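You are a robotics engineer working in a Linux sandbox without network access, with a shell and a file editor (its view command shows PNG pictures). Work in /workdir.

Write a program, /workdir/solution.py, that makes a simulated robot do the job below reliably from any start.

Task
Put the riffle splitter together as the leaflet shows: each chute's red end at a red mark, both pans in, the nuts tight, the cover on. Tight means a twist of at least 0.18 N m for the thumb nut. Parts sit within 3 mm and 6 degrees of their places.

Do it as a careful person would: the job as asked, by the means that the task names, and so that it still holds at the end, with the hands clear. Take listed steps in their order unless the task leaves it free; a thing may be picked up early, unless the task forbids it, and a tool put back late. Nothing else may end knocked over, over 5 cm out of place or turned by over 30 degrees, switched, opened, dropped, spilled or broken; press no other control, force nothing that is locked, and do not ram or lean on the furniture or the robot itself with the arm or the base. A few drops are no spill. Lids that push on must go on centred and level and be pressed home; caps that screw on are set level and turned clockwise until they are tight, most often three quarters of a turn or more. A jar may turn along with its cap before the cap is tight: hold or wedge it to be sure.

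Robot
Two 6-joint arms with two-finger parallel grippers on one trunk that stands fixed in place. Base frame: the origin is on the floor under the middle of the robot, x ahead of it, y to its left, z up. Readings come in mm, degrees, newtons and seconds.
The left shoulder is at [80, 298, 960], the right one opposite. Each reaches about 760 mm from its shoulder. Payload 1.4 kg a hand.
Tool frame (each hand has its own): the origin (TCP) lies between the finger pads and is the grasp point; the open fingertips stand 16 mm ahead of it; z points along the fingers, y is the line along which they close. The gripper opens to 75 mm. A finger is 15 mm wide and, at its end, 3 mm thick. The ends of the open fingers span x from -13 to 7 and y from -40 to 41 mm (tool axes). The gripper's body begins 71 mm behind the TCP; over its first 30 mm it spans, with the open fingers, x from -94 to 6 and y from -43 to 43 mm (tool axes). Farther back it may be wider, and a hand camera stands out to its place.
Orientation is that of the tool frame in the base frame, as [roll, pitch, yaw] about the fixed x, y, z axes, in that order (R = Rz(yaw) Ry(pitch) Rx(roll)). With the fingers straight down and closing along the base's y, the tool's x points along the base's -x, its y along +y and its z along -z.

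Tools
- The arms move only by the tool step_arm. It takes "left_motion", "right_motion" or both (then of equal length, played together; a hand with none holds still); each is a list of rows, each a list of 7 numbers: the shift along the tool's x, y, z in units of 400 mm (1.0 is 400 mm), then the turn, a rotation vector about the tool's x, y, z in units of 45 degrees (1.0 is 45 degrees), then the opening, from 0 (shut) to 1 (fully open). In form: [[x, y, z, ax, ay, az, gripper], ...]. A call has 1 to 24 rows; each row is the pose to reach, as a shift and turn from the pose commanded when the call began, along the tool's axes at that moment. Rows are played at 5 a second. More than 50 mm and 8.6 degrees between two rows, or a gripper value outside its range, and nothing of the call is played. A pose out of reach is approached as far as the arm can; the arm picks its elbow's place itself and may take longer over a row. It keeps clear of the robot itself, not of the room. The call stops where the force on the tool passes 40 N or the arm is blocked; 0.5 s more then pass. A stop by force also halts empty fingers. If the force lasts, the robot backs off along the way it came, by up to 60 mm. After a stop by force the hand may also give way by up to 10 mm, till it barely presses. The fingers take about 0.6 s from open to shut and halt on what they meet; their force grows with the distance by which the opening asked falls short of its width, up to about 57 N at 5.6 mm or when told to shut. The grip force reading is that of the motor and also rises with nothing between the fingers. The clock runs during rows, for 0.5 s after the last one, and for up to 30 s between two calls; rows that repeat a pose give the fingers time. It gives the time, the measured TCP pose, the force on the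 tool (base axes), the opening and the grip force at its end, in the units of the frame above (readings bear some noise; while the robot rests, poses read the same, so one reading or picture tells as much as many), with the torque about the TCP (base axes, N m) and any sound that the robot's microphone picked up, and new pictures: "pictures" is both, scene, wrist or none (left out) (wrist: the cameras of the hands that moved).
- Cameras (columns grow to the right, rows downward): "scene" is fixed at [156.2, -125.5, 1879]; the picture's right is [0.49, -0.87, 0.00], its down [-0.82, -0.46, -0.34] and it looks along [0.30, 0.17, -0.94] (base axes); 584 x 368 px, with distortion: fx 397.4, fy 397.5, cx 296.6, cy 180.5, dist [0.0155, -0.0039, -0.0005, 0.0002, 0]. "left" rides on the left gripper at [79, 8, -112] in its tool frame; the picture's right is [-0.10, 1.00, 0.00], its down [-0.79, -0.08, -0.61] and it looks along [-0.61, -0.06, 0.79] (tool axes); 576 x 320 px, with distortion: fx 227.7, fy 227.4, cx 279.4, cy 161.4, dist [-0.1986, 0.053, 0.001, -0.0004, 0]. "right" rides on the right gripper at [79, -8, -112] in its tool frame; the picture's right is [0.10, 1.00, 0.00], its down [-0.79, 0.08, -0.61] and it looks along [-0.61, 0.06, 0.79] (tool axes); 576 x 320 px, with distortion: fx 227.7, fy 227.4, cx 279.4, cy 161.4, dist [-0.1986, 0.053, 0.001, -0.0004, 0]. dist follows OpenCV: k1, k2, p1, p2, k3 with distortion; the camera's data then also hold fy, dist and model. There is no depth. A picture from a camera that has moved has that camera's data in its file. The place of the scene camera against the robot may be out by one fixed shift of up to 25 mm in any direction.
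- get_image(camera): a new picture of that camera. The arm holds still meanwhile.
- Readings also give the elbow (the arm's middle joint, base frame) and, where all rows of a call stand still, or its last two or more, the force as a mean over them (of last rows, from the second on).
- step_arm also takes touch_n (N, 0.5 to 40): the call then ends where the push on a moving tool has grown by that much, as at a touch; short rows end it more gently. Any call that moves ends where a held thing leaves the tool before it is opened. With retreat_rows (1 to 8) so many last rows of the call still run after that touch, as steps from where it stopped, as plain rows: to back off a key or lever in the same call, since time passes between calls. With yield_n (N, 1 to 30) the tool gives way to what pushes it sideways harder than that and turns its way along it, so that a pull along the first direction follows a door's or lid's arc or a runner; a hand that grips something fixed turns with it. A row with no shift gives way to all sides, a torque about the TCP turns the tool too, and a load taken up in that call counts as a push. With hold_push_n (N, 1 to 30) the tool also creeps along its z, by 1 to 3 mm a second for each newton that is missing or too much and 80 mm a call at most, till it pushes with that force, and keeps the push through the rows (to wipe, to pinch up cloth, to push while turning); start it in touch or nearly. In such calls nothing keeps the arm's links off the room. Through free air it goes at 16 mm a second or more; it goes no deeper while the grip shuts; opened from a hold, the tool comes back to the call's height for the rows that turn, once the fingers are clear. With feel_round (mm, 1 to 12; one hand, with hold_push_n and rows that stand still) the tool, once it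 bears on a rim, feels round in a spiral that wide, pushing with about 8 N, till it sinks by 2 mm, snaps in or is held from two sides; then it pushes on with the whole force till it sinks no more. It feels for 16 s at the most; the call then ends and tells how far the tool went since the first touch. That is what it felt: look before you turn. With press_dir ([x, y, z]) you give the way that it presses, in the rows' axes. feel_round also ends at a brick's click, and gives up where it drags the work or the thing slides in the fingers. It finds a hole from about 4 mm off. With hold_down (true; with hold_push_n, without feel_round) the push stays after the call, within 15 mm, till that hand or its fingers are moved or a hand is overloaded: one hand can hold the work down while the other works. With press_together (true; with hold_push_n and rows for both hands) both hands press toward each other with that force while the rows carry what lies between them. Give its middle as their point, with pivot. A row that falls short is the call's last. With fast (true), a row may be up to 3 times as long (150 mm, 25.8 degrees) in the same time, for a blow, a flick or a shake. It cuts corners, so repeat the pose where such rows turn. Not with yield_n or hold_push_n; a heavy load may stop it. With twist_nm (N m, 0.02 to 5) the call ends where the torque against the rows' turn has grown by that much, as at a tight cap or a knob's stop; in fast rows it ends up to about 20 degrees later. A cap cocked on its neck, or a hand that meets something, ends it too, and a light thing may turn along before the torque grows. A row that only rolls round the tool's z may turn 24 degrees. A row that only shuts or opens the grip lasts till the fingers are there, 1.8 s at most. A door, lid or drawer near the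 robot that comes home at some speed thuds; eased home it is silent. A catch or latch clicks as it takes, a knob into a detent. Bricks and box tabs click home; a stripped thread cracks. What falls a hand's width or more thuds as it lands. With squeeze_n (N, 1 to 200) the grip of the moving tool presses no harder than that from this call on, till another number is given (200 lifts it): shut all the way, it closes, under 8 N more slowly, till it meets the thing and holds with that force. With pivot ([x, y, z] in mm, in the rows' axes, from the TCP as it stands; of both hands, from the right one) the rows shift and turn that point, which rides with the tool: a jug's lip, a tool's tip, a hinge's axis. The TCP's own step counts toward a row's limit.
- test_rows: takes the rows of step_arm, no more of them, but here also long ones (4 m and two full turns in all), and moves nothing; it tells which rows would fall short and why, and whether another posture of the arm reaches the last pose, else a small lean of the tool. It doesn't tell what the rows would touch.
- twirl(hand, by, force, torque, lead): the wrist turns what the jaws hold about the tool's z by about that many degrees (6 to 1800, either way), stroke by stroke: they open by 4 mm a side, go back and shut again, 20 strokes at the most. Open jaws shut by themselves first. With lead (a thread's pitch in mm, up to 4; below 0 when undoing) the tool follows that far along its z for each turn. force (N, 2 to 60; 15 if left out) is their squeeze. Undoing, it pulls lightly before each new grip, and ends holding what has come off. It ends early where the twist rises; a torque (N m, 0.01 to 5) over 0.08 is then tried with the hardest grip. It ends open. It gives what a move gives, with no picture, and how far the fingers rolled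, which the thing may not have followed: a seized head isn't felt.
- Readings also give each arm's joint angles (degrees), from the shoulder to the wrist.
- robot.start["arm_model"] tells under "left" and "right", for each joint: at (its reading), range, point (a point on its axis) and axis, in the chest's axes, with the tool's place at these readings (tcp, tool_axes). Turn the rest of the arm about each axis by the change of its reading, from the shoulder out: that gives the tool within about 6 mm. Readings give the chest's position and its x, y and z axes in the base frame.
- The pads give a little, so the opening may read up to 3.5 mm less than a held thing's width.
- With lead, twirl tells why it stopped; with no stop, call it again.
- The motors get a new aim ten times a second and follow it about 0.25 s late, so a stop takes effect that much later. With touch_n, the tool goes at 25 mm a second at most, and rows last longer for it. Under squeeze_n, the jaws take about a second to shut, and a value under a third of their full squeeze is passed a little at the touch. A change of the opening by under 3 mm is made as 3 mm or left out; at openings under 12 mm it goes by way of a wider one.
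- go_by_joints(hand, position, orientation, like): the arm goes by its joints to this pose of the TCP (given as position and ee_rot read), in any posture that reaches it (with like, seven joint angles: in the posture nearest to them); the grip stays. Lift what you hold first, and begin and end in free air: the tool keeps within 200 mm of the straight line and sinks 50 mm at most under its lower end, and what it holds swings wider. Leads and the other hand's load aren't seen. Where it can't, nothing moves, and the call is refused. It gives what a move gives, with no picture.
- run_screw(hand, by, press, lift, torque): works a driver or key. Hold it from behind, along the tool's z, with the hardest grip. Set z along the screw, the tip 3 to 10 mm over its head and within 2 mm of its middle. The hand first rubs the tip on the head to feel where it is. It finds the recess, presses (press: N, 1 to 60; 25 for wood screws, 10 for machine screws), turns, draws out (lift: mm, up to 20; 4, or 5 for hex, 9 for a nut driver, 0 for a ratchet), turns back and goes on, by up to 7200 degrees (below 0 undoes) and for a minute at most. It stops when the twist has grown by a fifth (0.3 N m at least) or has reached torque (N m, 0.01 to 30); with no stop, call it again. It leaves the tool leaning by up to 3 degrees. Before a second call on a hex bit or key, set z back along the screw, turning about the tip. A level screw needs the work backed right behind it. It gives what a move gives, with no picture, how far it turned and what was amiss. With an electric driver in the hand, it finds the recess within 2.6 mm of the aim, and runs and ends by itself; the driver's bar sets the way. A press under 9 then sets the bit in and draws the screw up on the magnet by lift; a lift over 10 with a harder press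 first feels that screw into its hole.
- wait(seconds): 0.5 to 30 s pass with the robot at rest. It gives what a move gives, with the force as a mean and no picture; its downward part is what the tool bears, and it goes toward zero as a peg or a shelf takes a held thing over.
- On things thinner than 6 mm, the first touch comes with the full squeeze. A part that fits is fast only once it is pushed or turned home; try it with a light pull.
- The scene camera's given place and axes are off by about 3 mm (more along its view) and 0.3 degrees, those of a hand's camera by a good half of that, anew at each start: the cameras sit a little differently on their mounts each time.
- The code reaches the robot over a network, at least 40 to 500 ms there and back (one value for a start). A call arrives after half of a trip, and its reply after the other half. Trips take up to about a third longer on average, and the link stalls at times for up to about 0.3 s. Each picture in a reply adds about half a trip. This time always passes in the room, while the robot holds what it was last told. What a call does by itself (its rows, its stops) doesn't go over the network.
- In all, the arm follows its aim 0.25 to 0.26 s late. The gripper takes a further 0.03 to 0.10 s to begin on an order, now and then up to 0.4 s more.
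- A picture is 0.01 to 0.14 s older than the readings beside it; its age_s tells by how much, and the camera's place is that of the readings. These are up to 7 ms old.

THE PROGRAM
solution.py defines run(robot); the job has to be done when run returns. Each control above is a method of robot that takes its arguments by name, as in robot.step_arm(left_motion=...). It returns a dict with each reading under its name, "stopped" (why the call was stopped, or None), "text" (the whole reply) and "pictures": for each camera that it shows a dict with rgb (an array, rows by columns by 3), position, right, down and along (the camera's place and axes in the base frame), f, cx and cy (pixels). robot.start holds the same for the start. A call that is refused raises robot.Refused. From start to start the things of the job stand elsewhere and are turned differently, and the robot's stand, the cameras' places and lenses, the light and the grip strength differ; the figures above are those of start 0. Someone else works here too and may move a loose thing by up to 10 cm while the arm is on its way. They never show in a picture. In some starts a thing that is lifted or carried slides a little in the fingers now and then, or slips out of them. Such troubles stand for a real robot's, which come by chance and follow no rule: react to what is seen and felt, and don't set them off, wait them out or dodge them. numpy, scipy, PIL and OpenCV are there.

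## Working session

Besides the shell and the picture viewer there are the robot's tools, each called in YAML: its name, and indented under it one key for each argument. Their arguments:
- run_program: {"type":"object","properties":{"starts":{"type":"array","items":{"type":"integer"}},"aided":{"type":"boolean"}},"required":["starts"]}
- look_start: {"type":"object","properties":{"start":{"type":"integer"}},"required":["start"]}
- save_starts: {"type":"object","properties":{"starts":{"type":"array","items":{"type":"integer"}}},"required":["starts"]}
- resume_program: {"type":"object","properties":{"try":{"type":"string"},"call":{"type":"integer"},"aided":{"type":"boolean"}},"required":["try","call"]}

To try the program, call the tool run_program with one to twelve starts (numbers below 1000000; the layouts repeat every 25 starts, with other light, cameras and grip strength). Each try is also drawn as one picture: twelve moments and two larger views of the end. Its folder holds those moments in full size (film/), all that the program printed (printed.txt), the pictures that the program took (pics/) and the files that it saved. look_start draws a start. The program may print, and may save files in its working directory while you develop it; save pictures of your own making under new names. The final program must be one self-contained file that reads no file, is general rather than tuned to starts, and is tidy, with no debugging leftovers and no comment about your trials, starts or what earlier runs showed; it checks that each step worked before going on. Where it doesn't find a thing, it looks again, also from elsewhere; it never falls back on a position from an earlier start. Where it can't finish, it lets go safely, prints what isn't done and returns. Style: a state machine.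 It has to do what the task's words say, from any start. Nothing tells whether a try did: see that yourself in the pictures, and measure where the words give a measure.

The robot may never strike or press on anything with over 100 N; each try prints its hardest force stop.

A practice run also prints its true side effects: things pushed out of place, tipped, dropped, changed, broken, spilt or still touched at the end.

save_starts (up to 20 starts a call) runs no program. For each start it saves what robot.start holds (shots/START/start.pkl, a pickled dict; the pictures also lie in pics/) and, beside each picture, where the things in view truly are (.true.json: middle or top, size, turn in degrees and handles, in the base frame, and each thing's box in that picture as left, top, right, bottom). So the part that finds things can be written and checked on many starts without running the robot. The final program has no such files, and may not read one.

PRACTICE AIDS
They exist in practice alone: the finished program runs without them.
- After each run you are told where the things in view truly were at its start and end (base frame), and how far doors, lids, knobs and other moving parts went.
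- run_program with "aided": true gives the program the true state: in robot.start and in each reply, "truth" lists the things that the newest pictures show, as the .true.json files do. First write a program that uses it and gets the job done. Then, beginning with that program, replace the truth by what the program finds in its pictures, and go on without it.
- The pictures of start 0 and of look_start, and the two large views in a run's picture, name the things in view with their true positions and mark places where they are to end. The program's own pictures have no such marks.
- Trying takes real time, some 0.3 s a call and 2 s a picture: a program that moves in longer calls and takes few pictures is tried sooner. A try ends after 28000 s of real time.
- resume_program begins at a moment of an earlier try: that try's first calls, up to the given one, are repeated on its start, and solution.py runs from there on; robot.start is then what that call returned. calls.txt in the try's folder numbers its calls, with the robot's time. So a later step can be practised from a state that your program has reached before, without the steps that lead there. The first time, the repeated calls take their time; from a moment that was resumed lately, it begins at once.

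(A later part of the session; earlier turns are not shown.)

```bash
cd /workdir && wc -l src/*.py && cat src/a_geo.py src/b_shape.py src/c_parts.py
```

```text
  112 src/a_geo.py
  154 src/b_shape.py
  136 src/c_parts.py
   54 src/d_kin.py
   99 src/e_view.py
  268 src/f_belief.py
  173 src/f_find.py
   51 src/g_grips.py
  298 src/h_arm.py
  199 src/i_plan.py
  136 src/j_eyes.py
 1680 total
from collections import Counter, defaultdict, namedtuple
from itertools import islice, product, takewhile

import cv2
import numpy as np
from scipy.linalg import block_diag
from scipy.ndimage import gaussian_filter1d
from scipy.sparse.csgraph import dijkstra
from scipy.spatial.transform import Rotation

# ---------------------------------------------------------------- geometry
# Lengths are in mm, angles in degrees; a pose is a 4 x 4 matrix.

EX, EY, EZ = np.eye(3)


def unit(v):
    v = np.asarray(v, float)
    return v / np.maximum(np.linalg.norm(v, axis=-1, keepdims=True), 1e-9)


def shift(x=0.0, y=0.0, z=0.0):
    T = np.eye(4)
    T[:3, 3] = x, y, z
    return T


def turn(vector):
    T = np.eye(4)
    T[:3, :3] = cv2.Rodrigues(np.radians(np.asarray(vector, float)))[0]
    return T


def rx(angle):
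    return turn(EX * angle)


def ry(angle):
    return turn(EY * angle)


def rz(angle):
    return turn(EZ * angle)


def inv(T):
    U = np.eye(4)
    U[:3, :3] = T[:3, :3].T
    U[:3, 3] = -T[:3, :3].T @ T[:3, 3]
    return U


def apply(T, points):
    return np.asarray(points, float) @ T[:3, :3].T + T[:3, 3]


def rotvec(T):
    return Rotation.from_matrix(T[:3, :3]).as_rotvec(degrees=True)


def nudge(T, d):
    """T shifted by d[:3] and turned about its own origin by d[3:], both along the outer axes."""
    U = turn(d[3:]) @ T
    U[:3, 3] = T[:3, 3] + d[:3]
    return U


def gap(A, B):
    """The nudge that takes A to B."""
    return np.r_[B[:3, 3] - A[:3, 3], rotvec(B @ inv(A))]


def yaw_of(T):
    return float(np.degrees(np.arctan2(T[1, 0] - T[0, 1], T[0, 0] + T[1, 1])))


def tilt_of(T):
    return float(np.degrees(np.arccos(np.clip(T[2, 2], -1, 1))))


def wrap(angle, period=360.0):
    return (angle + period / 2) % period - period / 2


def flat(x, y, z, yaw):
    return shift(x, y, z) @ rz(yaw)


def skew(v):
    return np.array([[0, -v[2], v[1]], [v[2], 0, -v[0]], [-v[1], v[0], 0.0]])


def lever(source, target):
    """Matrix that re-expresses a nudge about the point source as one about the point target."""
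    M = np.eye(6)
    M[:3, 3:] = -skew(np.asarray(target) - source) * np.radians(1)
    return M


def spread(*sigmas):
    return np.diag(np.square(np.array(sigmas, float)))


def about(T, cov):
    """Covariance along a part's own axes of a small motion that is given at the pose T on that part."""
    M = block_diag(T[:3, :3], T[:3, :3])
    M = lever(T[:3, 3], np.zeros(3)) @ M
    return M @ cov @ M.T


def corners_of(xs, ys, zs):
    return np.array([(x, y, z) for x in xs for y in ys for z in zs], float)

# ---------------------------------------------------------------- shapes

NOTHING, BLUE, STEEL, BLACK, BENCH, RED = range(6)      # materials
HUE, REDNESS, DARK, RIDGE = range(4)                    # what marks an edge in a picture
FACES = ((0, 3, 2, 1), (4, 5, 6, 7), (0, 1, 5, 4), (1, 2, 6, 5), (2, 3, 7, 6), (3, 0, 4, 7))
PLANES = 10
LOWER = 'lower'                                         # an outline without the top edges


class Shape:
    """Convex solids, and the edges and bright rims on them that a camera can follow."""

    def __init__(self, grain=9):
        self.grain = grain
        self.planes = np.zeros((0, PLANES, 4))
        self.materials = np.zeros(0, int)
        self.edges, self.rims, self.rods = [], [], []
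        self.skin = np.zeros((0, 3))

    def _solid(self, planes, material, skin):
        planes = planes + planes[:1] * (PLANES - len(planes))
        self.planes = np.concatenate([self.planes, [planes]])
        self.materials = np.append(self.materials, material)
        self.skin = np.vstack([self.skin, skin])
        self.low, self.high = self.skin.min(0), self.skin.max(0)
        self.middle = (self.low + self.high) / 2
        self.radius = np.linalg.norm(self.skin - self.middle, axis=1).max() + 1

    def block(self, corners, material, outline=True):
        """A solid with two four-cornered ends."""
        c = np.array(corners, float)
        planes, skin, sides = [], [], {}
        for face in FACES:
            p = c[list(face)]
            n = unit(np.cross(p[2] - p[0], p[3] - p[1]))
            n = n * np.sign(n @ (p.mean(0) - c.mean(0)))
            planes.append([*n, (p @ n).max()])
            u, v = np.meshgrid(*[np.linspace(0, 1, int(np.linalg.norm(p[k] - p[0]) / self.grain) + 2) for k in (1, 3)])
            u, v = u.reshape(-1, 1), v.reshape(-1, 1)
            skin.append((1 - v) * ((1 - u) * p[0] + u * p[1]) + v * ((1 - u) * p[3] + u * p[2]))
            for i, j in zip(face, face[1:] + face[:1]):
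                sides.setdefault((min(i, j), max(i, j)), []).append(n)
        self._solid(planes, material, np.unique(np.vstack(skin).round(1), axis=0))
        if outline:
            self.edges += [(c[i], c[j], n[0], n[1], material) for (i, j), n in sides.items()
                           if outline != LOWER or i < 4]

    def box(self, xs, ys, zs, material, outline=True):
        ring = ((0, 0), (1, 0), (1, 1), (0, 1))
        self.block([(xs[i], ys[j], z) for z in zs for i, j in ring], material, outline)

    def rod(self, a, b, radius, material, outline=True):
        a, b = np.array(a, float), np.array(b, float)
        w = unit(b - a)
        u = unit(np.cross(w, EX if abs(w[0]) < 0.9 else EY))
        ring = [np.cos(t) * u + np.sin(t) * np.cross(w, u) for t in np.arange(8) * np.pi / 4]
        planes = [[*n, n @ a + radius * 0.97] for n in ring] + [[*w, w @ b], [*-w, -w @ a]]
        stops = np.linspace(a, b, int(np.linalg.norm(b - a) / self.grain) + 2)
        self._solid(planes, material, np.vstack([stops + radius * n for n in ring]))
        if outline:
            self.rods.append((a, b, radius, material))

    def tub(self, bottom, top, zs, wall, outline):
        """Four walls that lean outward; bottom and top are the outer half sizes."""
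        ring = ((-1, -1), (1, -1), (1, 1), (-1, 1))
        for s, t in zip(ring, ring[1:] + ring[:1]):
            self.block([(k[0] * (size[0] - inset), k[1] * (size[1] - inset), z)
                        for size, z in zip((bottom, top), zs)
                        for k, inset in ((s, 0), (t, 0), (t, wall), (s, wall))], STEEL, outline)

    def rim(self, a, b):
        """The bright top of a thin wall."""
        self.rims.append((np.array(a, float), np.array(b, float), np.cross(np.subtract(b, a), EZ), EZ, RIDGE))

    def rims_round(self, x, y, z):
        for k in (1, -1):
            self.rim((k * x, 4 - y, z), (k * x, y - 4, z))
            self.rim((4 - x, k * y, z), (x - 4, k * y, z))

    def mark(self, a, b, out, face):
        """The border of a red patch on a face."""
        self.rims.append((np.array(a, float), np.array(b, float), out, face, REDNESS))

    def outline(self, eye, spacing):
        """Points of the outline seen from eye, each with its tangent, outward way, material and fixed kind."""
        rows = []

        def line(a, b, out, material, kind=-1):
            length = np.linalg.norm(b - a)
            count = max(1, round(length / spacing * (2 if kind == REDNESS and self.radius < 50 else 1)))
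            points = a + np.outer((np.arange(count) + 0.5) / count, b - a)
            rows.append(np.hstack([points, np.tile([*(b - a) / length, *out, material, kind], (count, 1))]))

        for a, b, n, m, material in self.edges:
            if (n @ (eye - a) > 0) != (m @ (eye - a) > 0):
                line(a, b, n + m, material)
        for a, b, out, face, kind in self.rims:
            if face @ unit(eye - a) > 0.15:
                line(a, b, unit(out), STEEL, kind)
        for a, b, radius, material in self.rods:
            w = unit(b - a)
            toward = eye - a - w * (w @ (eye - a))
            u = unit(toward)
            v = np.cross(w, u)
            graze = np.arccos(min(radius / np.linalg.norm(toward), 1))
            for t in (graze, -graze):
                n = np.cos(t) * u + np.sin(t) * v
                line(a + radius * n, b + radius * n, n, material)
            count = max(3, round(np.pi * radius / spacing * 1.5))
            for end, way in ((a, -w), (b, w)):
                arc = (-graze, graze) if way @ (eye - end) < 0 else (graze, 2 * np.pi - graze)
                for t in np.linspace(*arc, count + 2)[1:-1]:
                    n = np.cos(t) * u + np.sin(t) * v
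                    rows.append([[*(end + radius * n), *np.cross(w, n), *(n + way), material, -1]])
        rows = np.vstack(rows)
        return rows[:, :3], rows[:, 3:6], rows[:, 6:9], rows[:, 9].astype(int), rows[:, 10].astype(int)

    def cast(self, eye, rays):
        """Distance to the first solid along each ray, and its material."""
        normals = self.planes[..., :3].astype(np.float32)
        room = (self.planes[..., 3] - self.planes[..., :3] @ eye).astype(np.float32)
        rate = np.einsum('spk,rk->psr', normals, rays.astype(np.float32), optimize=True)
        t = room.T[..., None] / np.where(np.abs(rate) < 1e-7, np.float32(1e-7), rate)
        enter = np.where(rate < -1e-7, t, -np.inf).max(0)
        leave = np.where(rate < -1e-7, np.inf, t).min(0)
        enter[(enter > leave) | (enter < 0)] = np.inf
        distance = enter.min(0)
        return distance, np.where(np.isfinite(distance), self.materials[enter.argmin(0)], NOTHING)

    def distance(self, points):
        """How far each point is at least from the solids; negative inside."""
        over = np.einsum('spk,rk->psr', self.planes[..., :3], points, optimize=True)
        return (over - self.planes[..., 3].T[..., None]).max(0).min(0)


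def clearance(movers, obstacles, enough=30.0):
    """Least distance, up to enough, from placed shapes to the bench and to other placed shapes."""
    for a, A in movers:
        enough = min(enough, (a.skin @ A[2, :3]).min() + A[2, 3])
        middle = apply(A, a.middle)
        for b, B in obstacles:
            inside = (middle - B[:3, 3]) @ B[:3, :3]
            if np.linalg.norm(inside - inside.clip(b.low, b.high)) > a.radius + enough:
                continue
            local = inv(B) @ A
            for points, solid in ((apply(local, a.skin), b), (apply(inv(local), b.skin), a)):
                points = points[((points > solid.low - enough) & (points < solid.high + enough)).all(1)]
                if len(points):
                    enough = min(enough, solid.distance(points).min())
            if enough < -3:
                return enough
    return enough


# ---------------------------------------------------------------- the parts
# Each part has its origin in the middle of its underside, z up. The frame, the pans, the hopper and
# the cover are long in y; a chute is long in x, with its red end toward +x.

COUNTS = dict(hopper=1, cover=1, pan=2, chute=10, nut=2)
PLATE_TOP, RIM_TOP, SLOT_FLOOR, RAIL_TOP, SHELF_TOP, STUD_TOP = 7.4, 15.5, 62.0, 92.5, 113.3, 131.0
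SLOT_PITCH, BAY_X, STUD_Y = 18.03, 61.2, 128.3
LABEL = (-72, 112, PLATE_TOP)
CHUTE_END, PAN_END = 26.0, 87.0                   # half lengths
NUT_SEAT, NUT_LOOSE, COVER_SEAT = 117.4, 123.3, 151.3


def frame_shape():
    s = Shape()
    s.box((-100, 100), (-142, 142), (6.6, PLATE_TOP), BLUE)
    s.box((-30, 30), (-89.2, 89.2), (SLOT_FLOOR - 1, SLOT_FLOOR), STEEL)
    for k in (1, -1):
        s.box((-29.3, 29.3), (k * 89.2, k * 94.4), (PLATE_TOP, SHELF_TOP), BLUE)
        s.box((-15.9, 15.9), (k * 94.4, k * 142.3), (SHELF_TOP - 7, SHELF_TOP), BLUE)
        s.box((k * 93, k * 97), (-93, 93), (PLATE_TOP, RIM_TOP), BLUE)
        s.box((-93, 93), (k * 89, k * 93), (PLATE_TOP, RIM_TOP), BLUE, False)
        s.rod((0, k * STUD_Y, SHELF_TOP), (0, k * STUD_Y, STUD_TOP), 3.3, STEEL)
        s.rod((0, k * STUD_Y, 8), (0, k * STUD_Y, 107), 5, STEEL, False)
        inner, outer, low = k * 27, k * 29.1, 86.2
        s.box((inner, outer), (-89.2, 89.2), (low, RAIL_TOP), STEEL, False)
        for y in k * SLOT_PITCH * np.arange(4.5, -4, -2):
            for end in (1, -1):
                s.mark((inner, y + end * 5.8, RAIL_TOP), (outer, y + end * 5.8, RAIL_TOP), end * EY, EZ)
                s.mark((outer, y + end * 5.8, low), (outer, y + end * 5.8, RAIL_TOP), end * EY, k * EX)
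            s.mark((inner, y - 4, RAIL_TOP), (inner, y + 4, RAIL_TOP), -k * EX, EZ)
            s.mark((outer, y - 4, low), (outer, y + 4, low), -EZ, k * EX)
    for y in SLOT_PITCH * np.arange(-4, 5):
        s.box((-27, 27), (y - .8, y + .8), (SLOT_FLOOR, 92), STEEL, False)
        s.rim((-24, y, 92), (24, y, 92))
    return s


def chute_shape():
    s = Shape()
    s.box((-25.9, 25.9), (-7.3, 7.3), (0, 50), STEEL, LOWER)
    s.box((18.5, 26), (-5.75, 5.75), (42.5, 50.1), RED, False)
    for k in (1, -1):
        s.rim((-24, k * 6.45, 50), (16, k * 6.45, 50))
        s.mark((19, k * 5.75, 50), (25.5, k * 5.75, 50), k * EY, EZ)
    s.mark((18.5, -4.5, 50), (18.5, 4.5, 50), -EX, EZ)
    s.mark((25.8, -4.5, 50), (25.8, 4.5, 50), EX, EZ)
    s.rim((-25.1, -4.5, 50), (-25.1, 4.5, 50))
    return s


def pan_shape():
    s = Shape()
    s.tub((26.5, 85.8), (29.6, PAN_END), (0, 42), 1.2, LOWER)
    s.box((-26.5, 26.5), (-85.8, 85.8), (0, 1), STEEL, False)
    s.rims_round(29, 86.4, 42)
    return s


def hopper_shape():
    s = Shape()
    s.tub((26.3, 94), (46.1, 94.2), (0, 37.5), 2, LOWER)
    s.tub((46.1, 94.2), (46.1, 94.2), (37.5, 46), 2, False)
    for k in (1, -1):
        s.box((-15.5, 15.5), (k * 94, k * 142), (0, 3.8), STEEL)
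    s.rims_round(45.1, 93.2, 46)
    return s


def cover_shape():
    s = Shape()
    s.box((-47, 47), (-95, 95), (9, 9.5), STEEL)
    s.rod((0, 0, 20.4), (0, 0, 33), 12.4, BLACK)
    s.rod((0, 0, 9.5), (0, 0, 20.4), 6, BLACK, False)
    s.box((-42, 42), (-90, 90), (0, 9), STEEL, False)
    return s


def nut_shape():
    s = Shape()
    s.rod((0, 0, 6), (0, 0, 16), 13, BLACK)
    s.rod((0, 0, 0), (0, 0, 6), 7, BLACK, False)
    return s


def leaflet_shape():
    """The leaflet leans back; its origin is the middle of its foot."""
    s = Shape(60)
    s.block([(x, y, z) for z, near in ((0, 0), (280, 101)) for x, y in ((near, -210), (110, -210), (110, 210), (near, 210))],
            STEEL, False)
    return s


SHAPES = dict(frame=frame_shape(), chute=chute_shape(), pan=pan_shape(), hopper=hopper_shape(), cover=cover_shape(),
              nut=nut_shape(), leaflet=leaflet_shape())


def finger_corners(width, side):
    """Corners of a finger's hull in the tool frame."""
    steps = ((16, -3, 3), (-10, -27, 7.6), (-40, -55, 19.6), (-55, -94, 25), (-71, -94, 25))
    return np.array([(x, side * (width / 2 + y), z) for z, back, thick in steps for x in (6, back) for y in (0, thick)])


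def finger_shape(side):
    s = Shape(7)
    steps = ((16, -8, 3), (-12.5, -29, 7.3), (-40, -55, 18.7), (-58, -94, 20))
    rings = [[(6.5, 0, z), (back, 0, z), (back, side * thick, z), (6.5, side * thick, z)] for z, back, thick in steps]
    for lower, upper in zip(rings, rings[1:]):
        s.block(lower + upper, BLACK, False)
    return s


def palm_shape():
    """The gripper's body and the wrist, with some room to spare."""
    s = Shape(14)
    s.box((-97, 8), (-45, 45), (-104, -53), BLACK, False)
    s.rod((-44, 0, -104), (-44, 0, -205), 38, BLACK, False)
    return s


def camera_shape(sign):
    s = Shape(12)
    s.box((69, 105), (9 * sign - 18, 9 * sign + 18), (-140, -102), BLACK, False)
    s.rod((-10, 0, -122), (72, 0, -122), 11, BLACK, False)
    return s


FINGERS = {side: finger_shape(side) for side in (1, -1)}
CAMERAS = {sign: camera_shape(sign) for sign in (1, -1)}
PALM = palm_shape()


def hand_pieces(sign, tool, width):
    return ([(FINGERS[side], tool @ shift(y=side * width / 2)) for side in (1, -1)]
            + [(PALM, tool), (CAMERAS[sign], tool)])
```

```bash
cd /workdir && cat src/d_kin.py src/e_view.py src/f_belief.py
```

```text
# ---------------------------------------------------------------- kinematics

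LIMITS = np.array([[-148, 173], [-88, 118], [27, 175], [-88, 88], [2, 178], [-118, 118]], float)
UPPER_ARM, FOREARM, FOREARM_RISE, WRIST_DROP = 264.0, 245.0, 60.0, 74.0
WRIST_TO_TCP = np.array([44.0, 0, 166.3])
DOWN = np.diag([-1.0, 1, -1, 1])      # fingers down, camera toward the robot


def chain(sign, q):
    """Tool pose in the base frame, and each joint's axis and a point on it; sign is 1 left and -1 right."""
    angles = np.radians([-sign * q[0], q[1], q[2] - 90, q[3] - 90, sign * (q[4] - 90), sign * q[5]])
    links = ((60, 300 * sign, 960), (20, 0, 0), (0, 0, UPPER_ARM), (FOREARM, 0, FOREARM_RISE), (0, 0, -WRIST_DROP), (0, 0, 0))
    T, axes, points = np.eye(4), np.zeros((6, 3)), np.zeros((6, 3))
    for j, (axis, way) in enumerate(zip((2, 1, 1, 1, 0, 2), (-sign, 1, 1, 1, sign, sign))):
        T[:3, 3] += T[:3, :3] @ links[j]
        axes[j], points[j] = way * T[:3, axis], T[:3, 3]
        u, v, c, s = (axis + 1) % 3, (axis + 2) % 3, np.cos(angles[j]), np.sin(angles[j])
        T[:3, u], T[:3, v] = c * T[:3, u] + s * T[:3, v], c * T[:3, v] - s * T[:3, u]
    return T @ DOWN @ shift(*WRIST_TO_TCP), axes, points


def joints_for(sign, T):
    """Joint angles for a tool pose in the base frame, or for a stack of them; NaN beyond the arm's length."""
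    x, y, z = np.moveaxis(T[..., :3, 3] - T[..., :3, :3] @ WRIST_TO_TCP - [60, 300 * sign, 960], -1, 0)
    heading = np.arctan2(y, x)
    c, s, R = np.cos(heading)[..., None], np.sin(heading)[..., None], (T @ DOWN)[..., :3, :3]
    ahead, left = c * R[..., 0, :] + s * R[..., 1, :], c * R[..., 1, :] - s * R[..., 0, :]
    pitch, roll = np.arctan2(ahead[..., 2], R[..., 2, 2]), np.arctan2(left[..., 0], left[..., 1])
    side = np.arcsin(np.clip(-left[..., 2], -1, 1))
    out, up = np.hypot(x, y) - 20 + WRIST_DROP * np.sin(pitch), z + WRIST_DROP * np.cos(pitch)
    fore = np.hypot(FOREARM, FOREARM_RISE)
    cosine = (out ** 2 + up ** 2 - UPPER_ARM ** 2 - fore ** 2) / (2 * UPPER_ARM * fore)
    bend = np.arccos(np.where(np.abs(cosine) > 1, np.nan, cosine))
    shoulder = np.arctan2(out, up) - np.arctan2(fore * np.sin(bend), UPPER_ARM + fore * cosine)
    elbow = bend + np.arctan2(FOREARM_RISE, FOREARM)
    return np.degrees(np.stack([-sign * heading, shoulder, elbow, pitch + np.pi - shoulder - elbow,
                                np.pi / 2 + sign * side, sign * roll], -1))


def joint_room(q):
    """Degrees left to the nearest joint limit; those to a straight elbow count a third."""
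    return np.nan_to_num(np.minimum((q - LIMITS[:, 0]) / (1, 1, 3, 1, 1, 1), LIMITS[:, 1] - q).min(-1), nan=-99)


def twists(axes, points):
    """Columns (shift of the origin, turn) per degree about each axis."""
    return np.vstack([np.cross(points, axes).T * np.radians(1), axes.T])


def body_twists(T):
    """Twists of the shifts along, and turns about, a pose's own axes."""
    return np.hstack([np.vstack([T[:3, :3], np.zeros((3, 3))]), twists(T[:3, :3].T, np.tile(T[:3, 3], (3, 1)))])


# ---------------------------------------------------------------- pictures

GAMMA = 2.2
MIXES = np.array([[-1, 0, 1], [1, -1.3, .3], [-.8, -.2, 0], [.1, .45, .45]], np.float32)
BLUR_BIAS = np.array([.17, .65, -.48, 0])           # pixels by which blur moves each kind of edge outward
BLUENESS = np.array([0, 3, 2, 0, 1, 0])               # order of the materials in hue; 0 where it is not certain
COLOUR = np.array([NOTHING, BLUE, STEEL, STEEL, BENCH, RED])     # black and steel are both grey


class View:
    """A picture with its lens and colours; for a hand camera also which pixels the hand leaves free."""

    def __init__(self, picture, mount=None, width=0.0):
        self.lens = np.array([[picture['f'], 0, picture['cx']], [0, picture.get('fy', picture['f']), picture['cy']],
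                              [0, 0, 1]])
        self.dist = np.array(picture.get('dist', np.zeros(5)), float)
        rgb = picture['rgb'].astype(np.float32)
        self.size = rgb.shape[1::-1]
        if mount is None:
            hand = np.zeros(rgb.shape[:2], np.uint8)
            grey = np.median(rgb[rgb.min(2) > np.percentile(rgb.min(2), 75)], axis=0)
        else:
            fingers = self.covered(mount, finger_corners(width, 1)) | self.covered(mount, finger_corners(width, -1))
            hand = fingers | self.covered(mount, corners_of((-94, 6), (-43, 43), (-58, -100)))
            grey = rgb[cv2.erode(fingers, np.ones((11, 11), np.uint8)) > 0].mean(0)
        self.rgb = rgb = rgb * (grey.mean() / grey)
        self.free = cv2.distanceTransform(1 - hand, cv2.DIST_L2, 3)
        self.light = cv2.GaussianBlur(100 * (rgb / 100) ** GAMMA, (0, 0), 0.5)
        self.materials = self.classify()

    def classify(self):
        """The material that each pixel looks like; paper and walls pass for steel."""
        r, g, b = cv2.split(cv2.GaussianBlur(self.rgb, (0, 0), 0.7))
        total = r + g + b + 15
        warm, red = (r - b) / total, (r - np.maximum(g, b)) / total
        brown = (warm > 0.1) & (red > 0.04) & (self.free > 3)
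        bench_warm, bench_total = (np.median(a[brown]) if brown.any() else 0.0 for a in (warm, total))
        bench = (warm > 0.62 * bench_warm) & (red > 0.02) & (r - b > 0.42 * bench_warm * bench_total)
        tests = [self.free < 2.5, red > 0.2, warm < -0.13, bench, total < 0.7 * bench_total]
        return np.select(tests, [NOTHING, RED, BLUE, BENCH, BLACK], STEEL).astype(np.uint8)

    def covered(self, mount, corners):
        """The pixels behind a convex piece of the hand."""
        seen = apply(inv(mount), np.linspace(corners[:, None], corners[None], 6).reshape(-1, 3))
        pixels = self.project(seen[seen[:, 2] > 0.4 * np.linalg.norm(seen, axis=1)])
        return cv2.fillConvexPoly(np.zeros(self.size[::-1], np.uint8), cv2.convexHull(pixels.round().astype(np.int32)), 1)

    def project(self, points):
        xy = points[:, :2] / np.maximum(points[:, 2:], 1e-3)
        x, y = xy.T
        k1, k2, p1, p2, k3 = self.dist
        r = x * x + y * y
        bent = xy * (1 + r * (k1 + r * (k2 + r * k3)))[:, None]
        bent += np.c_[2 * p1 * x * y + p2 * (r + 2 * x * x), p1 * (r + 2 * y * y) + 2 * p2 * x * y]
        return bent * np.diag(self.lens)[:2] + self.lens[:2, 2]

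    def slopes(self, points):
        """Pixels per mm along the camera's axes."""
        return np.stack([(self.project(points + 0.1 * e) - self.project(points)) / 0.1 for e in np.eye(3)], -1)

    def rays(self, pixels):
        xy = cv2.undistortPointsIter(np.asarray(pixels, float).reshape(-1, 1, 2), self.lens, self.dist, None, None,
                                     (cv2.TERM_CRITERIA_COUNT, 20, 0)).reshape(-1, 2)
        return unit(np.c_[xy, np.ones(len(xy))])

    def sample(self, image, pixels):
        return cv2.remap(image, pixels.astype(np.float32), None, cv2.INTER_LINEAR, borderMode=cv2.BORDER_REPLICATE)

    def material_at(self, pixels):
        return cv2.remap(self.materials, pixels.astype(np.float32), None, cv2.INTER_NEAREST)

    def open_at(self, pixels):
        """Whether pixels lie in the picture and clear of the hand."""
        inside = ((pixels > 2) & (pixels < np.array(self.size) - 3)).all(-1)
        return inside & (self.sample(self.free, np.clip(pixels, -1, 1e4).reshape(len(pixels), -1, 2))
                         .reshape(inside.shape) > 2.5)

    def responses(self, pixels, normals, kinds, reach, masked):
        """Offsets along the normals, and how much the picture looks like an edge of each kind there."""
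        steps = np.arange(-reach - 3, reach + 3.1, 0.5)
        grid = pixels[:, None] + (steps + BLUR_BIAS[kinds, None])[..., None] * normals[:, None]
        along = normals[:, None, ::-1] * [1, -1]
        colours = sum(self.sample(self.light, grid + k * along) for k in (-2, -0.7, 0.7, 2)) / 4
        level = (gaussian_filter1d(colours.mean(-1), 4, axis=1) + 10) * 1.76
        signal = np.einsum('nsc,nc->ns', colours, MIXES[kinds])
        soft = gaussian_filter1d(signal, 0.8, axis=1)
        ridge = np.minimum(gaussian_filter1d(signal, 1.6, axis=1, order=2) * -12,
                           3 * (soft - np.maximum(np.roll(soft, 4, 1), np.roll(soft, -4, 1))))
        response = np.where(kinds[:, None] == RIDGE, ridge, gaussian_filter1d(signal, 1.4, axis=1, order=1) * -6) / level
        return steps, response * (self.open_at(grid) if masked else 1)

    def find_edges(self, pixels, normals, kinds, sigma, masked):
        """Offset along each normal, and strength, of the edge of that kind which is both strong and near."""
        steps, response = self.responses(pixels, normals, kinds, np.ceil(2.5 * sigma.max()), masked)
        offsets, left, middle, right = steps[6:-6], response[:, 5:-7], response[:, 6:-6], response[:, 7:-5]
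        score = np.where((middle >= left) & (middle > right), np.sqrt(middle.clip(0, 0.6)), 0)
        at = (score * np.exp(-0.5 * (offsets / sigma[:, None]) ** 2)).argmax(1)
        a, b, c, s = (v[np.arange(len(at)), at] for v in (left, middle, right, score))
        return offsets[at] + 0.25 * (a - c) / np.minimum(a - 2 * b + c, -1e-6) * (s > 0), b * (s > 0)
# ---------------------------------------------------------------- what is known, and how well
# One Kalman filter holds the bench's height, each arm's hidden errors and the pose of each part.
# Its coordinates are those of the base frame, but with z = 0 on the bench top.

BENCH_HEIGHT = 740.0                  # first guess
OFFSETS, DRIFT, MOUNT = slice(0, 6), slice(6, 12), slice(12, 18)
DRIFT_SIGMA = np.array([.2, .25, .3, .3, .3, .3])
BACKLASH = np.array([.15, .05, .05, .05, .11, .11])


class Limb:
    """The hidden errors of one arm and its camera."""

    def __init__(self, belief, sign, mount):
        self.belief, self.sign, self.given_mount = belief, sign, mount
        self.errors = np.zeros(18)
        self.index = belief.grow(spread(*[2.5] * 6, *DRIFT_SIGMA, 1.3, 1.3, 2.8, .2, .2, .2))
        self.q, self.slack = np.zeros(6), np.zeros(6)
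        belief.limbs.append(self)

    def read(self, q, heading):
        """Takes in new joint readings, reached in the directions of heading."""
        keep = np.exp(-np.linalg.norm(q - self.q) / 30)
        self.slack = np.clip(self.slack - heading * np.abs(q - self.q), -BACKLASH, BACKLASH)
        self.q = q
        self.errors[DRIFT] *= keep
        self.belief.loosen(self.index[DRIFT], spread(*DRIFT_SIGMA) * (1 - keep ** 2), keep)

    def hidden(self):
        """True joint angles less their readings."""
        return self.errors[OFFSETS] + self.errors[DRIFT] + self.slack

    def mount(self):
        return self.given_mount @ shift(*self.errors[MOUNT][:3]) @ turn(self.errors[MOUNT][3:])

    def where(self, q=None):
        return shift(z=-self.belief.height) @ chain(self.sign, (self.q if q is None else q) + self.hidden())[0]

    def joints(self, pose):
        """The readings at which the tool truly has this pose."""
        return joints_for(self.sign, shift(z=self.belief.height) @ pose) - self.hidden()

    def placed(self):
        """The tool's pose, and its twist for each entry of the state."""
        T, axes, points = chain(self.sign, self.q + self.hidden())
        rates = np.zeros((6, len(self.belief.cov)))
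        rates[2, 0] = -1
        rates[:, self.index[OFFSETS]] = rates[:, self.index[DRIFT]] = twists(axes, points - self.belief.height * EZ)
        return shift(z=-self.belief.height) @ T, rates

    def camera(self):
        T, rates = self.placed()
        T = T @ self.mount()
        rates[:, self.index[MOUNT]] = body_twists(T)
        return T, rates


def image_normals(view, local, points, tangents, outs):
    """Pixels of edge points, their outward normals in the picture, and how squarely each edge is seen."""
    seen = apply(local, points)
    pixels = view.project(seen)
    along = view.project(seen + tangents @ local[:3, :3].T) - pixels
    normals = unit(along[:, ::-1] * [1, -1])
    outward = np.sum((view.project(seen + outs @ local[:3, :3].T) - pixels) * normals, 1)
    return pixels, np.where(outward[:, None] < 0, -normals, normals), np.linalg.norm(along, axis=1) * seen[:, 2] / view.lens[0, 0]


class Part:
    """A part with its pose on its holder: the bench (None), a limb or another part."""
    masked = True

    def __init__(self, belief, kind, pose, cov, holder=None):
        self.belief, self.kind, self.shape = belief, kind, SHAPES.get(kind)
        self.holder, self.pose = holder, pose
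        self.index = belief.grow(cov) if cov is not None else None
        self.match = self.shown = 0
        self.seat = None

    def where(self):
        return self.holder.where() @ self.pose if self.holder else self.pose

    def placed(self):
        T, rates = self.holder.placed() if self.holder else (np.eye(4), np.zeros((6, len(self.belief.cov))))
        T = T @ self.pose
        if self.index is not None:
            rates[:, self.index] = body_twists(T)
        return T, rates

    def put(self, holder, where, cov):
        self.holder, self.pose = holder, inv(holder.where()) @ where if holder else where
        self.belief.loosen(self.index, cov, 0)

    def edges(self, view, camera):
        """The edge points that the camera sees: their places on the part, normals in the picture and kinds."""
        local = inv(camera) @ self.where()
        eye = inv(local)[:3, 3]
        points, tangents, outs, materials, kinds = self.shape.outline(eye, np.clip(np.linalg.norm(eye) / 40, 3, 9))
        pixels, normals, square = image_normals(view, local, points, tangents, outs)
        keep = (apply(local, points)[:, 2] > 30) & view.open_at(pixels) & (square > 0.2)
        points, pixels, normals, materials, kinds = (a[keep] for a in (points, pixels, normals, materials, kinds))
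        if not len(points):
            return points, normals, kinds
        seen = apply(local, points)
        rays = np.vstack([unit(seen), view.rays(pixels + 2.2 * normals), view.rays(pixels - 1.2 * normals)])
        depth, material = (a.reshape(3, -1) for a in self.belief.cast(camera, rays, self.belief.parts))
        far, border = np.linalg.norm(seen, axis=1), kinds < 0
        kinds = np.where(border, np.where(materials == BLACK, DARK, HUE), kinds)
        plain = (material[1] != materials) & (material[2] == materials) & ((kinds == DARK) | (BLUENESS[material[1]] > 0))
        keep = (depth[0] > far - 3) & (depth[1] > far - 12) & (plain | ~border)
        flip = (kinds == HUE) & (BLUENESS[materials] < BLUENESS[material[1]])
        return points[keep], np.where(flip[:, None], -normals, normals)[keep], kinds[keep]

    def support(self, view, camera):
        """For each colour that the part brings into the picture, the share of its pixels that do show it."""
        seen = apply(inv(camera) @ self.where(), self.shape.skin)
        pixels = view.project(seen[seen[:, 2] > 0.5 * np.linalg.norm(seen, axis=1)]).clip(0, view.size)
        if len(pixels) < len(seen) / 3:
            return {}
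        pixels = np.stack(np.meshgrid(*np.linspace(pixels.min(0), pixels.max(0), 44).T), -1)
        shown, area = view.material_at(pixels).ravel(), np.prod(pixels[1, 1] - pixels[0, 0])
        rays, others = view.rays(pixels), [part for part in self.belief.parts if part is not self]
        (behind, plain), (depth, own) = (self.belief.cast(camera, rays, parts) for parts in (others, [self]))
        counts = (depth < behind) & (shown != NOTHING) & (plain != NOTHING) & (COLOUR[own] != COLOUR[plain])
        chosen = {colour: counts & (COLOUR[own] == colour) for colour in (BLUE, STEEL, RED)}
        return {colour: float(np.mean(COLOUR[shown[these]] == colour)) for colour, these in chosen.items()
                if these.sum() * area > (14 if colour == RED else 60)}


class Fingers(Part):
    """The open fingers' outline, which tells how the camera sits on the hand."""
    masked = False

    def __init__(self, limb, width):
        super().__init__(limb.belief, 'fingers', np.eye(4), None, limb)
        lines = (((6, 2.9, 12), (6, 6.65, -9), 1), ((6, 9.2, -17), (6, 17.9, -38), 1), ((-15.2, 0, 8), (-36.6, 0, -25), -1))
        self.lines = np.array([[(point + width / 2 * EY) * flip, unit(np.subtract(b, a)) * flip, out * EY * flip]
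                               for a, b, out in lines for point in np.linspace(a, b, 9) for flip in (1, np.array([1, -1, 1]))])

    def edges(self, view, camera):
        normals = image_normals(view, inv(camera) @ self.where(), *self.lines.transpose(1, 0, 2))[1]
        return self.lines[:, 0], normals, np.full(len(normals), DARK)


class Belief:
    def __init__(self, height):
        self.height, self.cov = height, spread(20)
        self.limbs, self.parts, self.walls, self.unknown = [], [], [], []

    def grow(self, cov):
        old = len(self.cov)
        self.cov = block_diag(self.cov, cov)
        return np.arange(old, len(self.cov))

    def loosen(self, index, cov, keep=1.0):
        self.cov[index] *= keep
        self.cov[:, index] *= keep
        self.cov[np.ix_(index, index)] += cov

    def add(self, kind, pose, cov):
        self.parts.append(Part(self, kind, pose, cov))
        return self.parts[-1]

    def save(self):
        return (self.height, [limb.errors.copy() for limb in self.limbs], [(part, part.pose) for part in self.parts],
                self.cov.copy())

    def restore(self, saved, change=None):
        self.height, self.cov, self.parts = saved[0], saved[3].copy(), [part for part, _ in saved[2]]
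        change = np.zeros(len(self.cov)) if change is None else change
        self.height += change[0]
        for limb, errors in zip(self.limbs, saved[1]):
            limb.errors = errors + change[limb.index]
        for part, pose in saved[2]:
            part.pose = pose @ shift(*change[part.index[:3]]) @ turn(change[part.index[3:]])

    def cast(self, camera, rays, parts):
        """Depth and material along rays of the camera, with these parts on the bench."""
        down = -rays @ camera[2, :3]
        depth = np.where(down > 0.05, camera[2, 3] / np.maximum(down, 0.05) + 2, np.inf)
        material = np.where(down > 0.05, BENCH, NOTHING)
        for shape, pose in self.walls + [(part.shape, part.where()) for part in parts]:
            local = inv(camera) @ pose
            near = np.flatnonzero(np.linalg.norm(np.cross(rays, apply(local, shape.middle)), axis=1) < shape.radius)
            if len(near):
                d, m = shape.cast(inv(local)[:3, 3], rays[near] @ local[:3, :3])
                front = d < depth[near]
                depth[near[front]], material[near[front]] = d[front], m[front]
        return depth, material

    @staticmethod
    def rows(view, camera, part, points, normals):
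        """Where points of a part fall in the picture, and how their shifts along normals depend on the state."""
        pose, rates = part.placed()
        world = apply(pose, points)
        seen = apply(inv(camera[0]), world)
        pull = np.einsum('ni,nij->nj', normals, view.slopes(seen)) @ camera[0][:3, :3].T
        return view.project(seen), np.c_[pull, np.cross(world, pull) * np.radians(1)], rates - camera[1]

    def align(self, view, limb, frame):
        """Brings the frame's blue roughly onto the blue of a picture, from farther off than its edges would be found."""
        pixels = np.stack(np.meshgrid(*[np.arange(0., size, 4) for size in view.size]), -1)
        blue = cv2.copyMakeBorder(np.float32([0, 1, -1, -1, -1, 0])[view.material_at(pixels)], *[25] * 4, cv2.BORDER_CONSTANT)
        for _ in range(2):
            camera = limb.camera()
            drawn = self.cast(camera[0], view.rays(pixels), [frame])[1].reshape(pixels.shape[:2]) == BLUE
            scores = cv2.matchTemplate(blue, drawn.astype(np.float32), cv2.TM_CCORR)
            miss = 4.0 * (np.array(cv2.minMaxLoc(scores)[3]) - 25)
            _, rows, rates = self.rows(view, camera, frame, np.tile([-30, 0, 20], (2, 1)), np.eye(2))
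            rows = rows @ rates
            gain = self.cov @ rows.T @ np.linalg.inv(rows @ self.cov @ rows.T + spread(2, 2))
            self.restore(self.save(), gain @ miss)

    def leap(self, view, limb, parts):
        """Tries a grid of the three changes of state that move the picture most; gives the best and the doubt left."""
        camera, rates, fits = limb.camera(), [], []
        for part in parts:
            points, normals, kinds = part.edges(view, camera[0])
            if len(points) >= 4:
                pixels, rows, twist = self.rows(view, camera, part, points, normals)
                rates.append(rows @ twist)
                fits.append(view.responses(pixels, normals, kinds, 22, part.masked)[1])
        if sum(map(len, rates)) < 12:
            return np.zeros(len(self.cov)), self.cov
        rates, fits = np.vstack(rates), gaussian_filter1d(np.sqrt(np.vstack(fits).clip(0, 0.4)), 1.5, axis=1)
        power, patterns = (a[..., -3:] for a in np.linalg.eigh(rates @ self.cov @ rates.T))
        ways = self.cov @ rates.T @ patterns / np.sqrt(power)
        moves = rates @ ways
        counts = np.clip(np.percentile(np.abs(moves), 85, axis=0) * 3.6, 1, 14).astype(int)
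        grid = corners_of(*[np.linspace(-4, 4, 2 * count + 1) for count in counts])
        at = (2 * grid @ moves.T + fits.shape[1] / 2).astype(int).clip(0, fits.shape[1] - 1)
        scores = fits[np.arange(len(fits)), at].sum(1) - 0.05 * np.sqrt(len(fits)) * np.sum(grid ** 2, axis=1)
        return ways @ grid[scores.argmax()], self.cov - ways * (1 - (0.9 / counts) ** 2) @ ways.T

    def observe(self, view, limb, parts, rounds=4):
        """Fits the state to the edges of these parts in one picture; each part notes how well it matched."""
        saved, prior = self.save(), self.cov.copy()
        change, rough = self.leap(view, limb, parts)
        self.restore(saved, change)
        cov = rough
        for step in range(rounds):
            found, camera = [], limb.camera()
            for part in parts:
                points, normals, kinds = part.edges(view, camera[0])
                part.shown, part.match = len(points), 0.0
                if len(points) < 4:
                    continue
                pixels, rows, rates = self.rows(view, camera, part, points, normals)
                wide, tight = (np.sqrt(np.sum(rows @ (rates @ c @ rates.T) * rows, 1).clip(0)) for c in (rough, cov))
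                sigma = np.maximum(np.minimum(wide, 14) * 0.5 ** step, 2 * tight.clip(0.5, 7))
                offset, strength = view.find_edges(pixels, normals, kinds, sigma, part.masked)
                weight = np.clip(strength / 0.25, 0, 1) ** 2 * (strength > 0.06)
                part.match = float(np.mean((strength > 0.08) & (np.abs(offset) < 1.5)))
                found.append((part, points, normals, pixels + offset[:, None] * normals, weight, sigma))
            for _ in range(3):
                info, drive, camera = np.zeros_like(prior), np.zeros(len(prior)), limb.camera()
                for part, points, normals, goals, weight, sigma in found:
                    pixels, rows, rates = self.rows(view, camera, part, points, normals)
                    miss = np.sum((goals - pixels) * normals, 1)
                    w = weight / (1 + (miss / (0.8 * sigma)) ** 2) ** 2 / (1.0 + (0.5 * sigma) ** 2)
                    info += rates.T @ (rows.T * w @ rows) @ rates
                    drive += rates.T @ (rows.T @ (w * miss))
                cov = np.linalg.solve(np.eye(len(prior)) + prior @ info, prior)
                change = cov @ (drive + info @ change)
                self.restore(saved, change)
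        self.cov = (cov + cov.T) / 2
        return found
```

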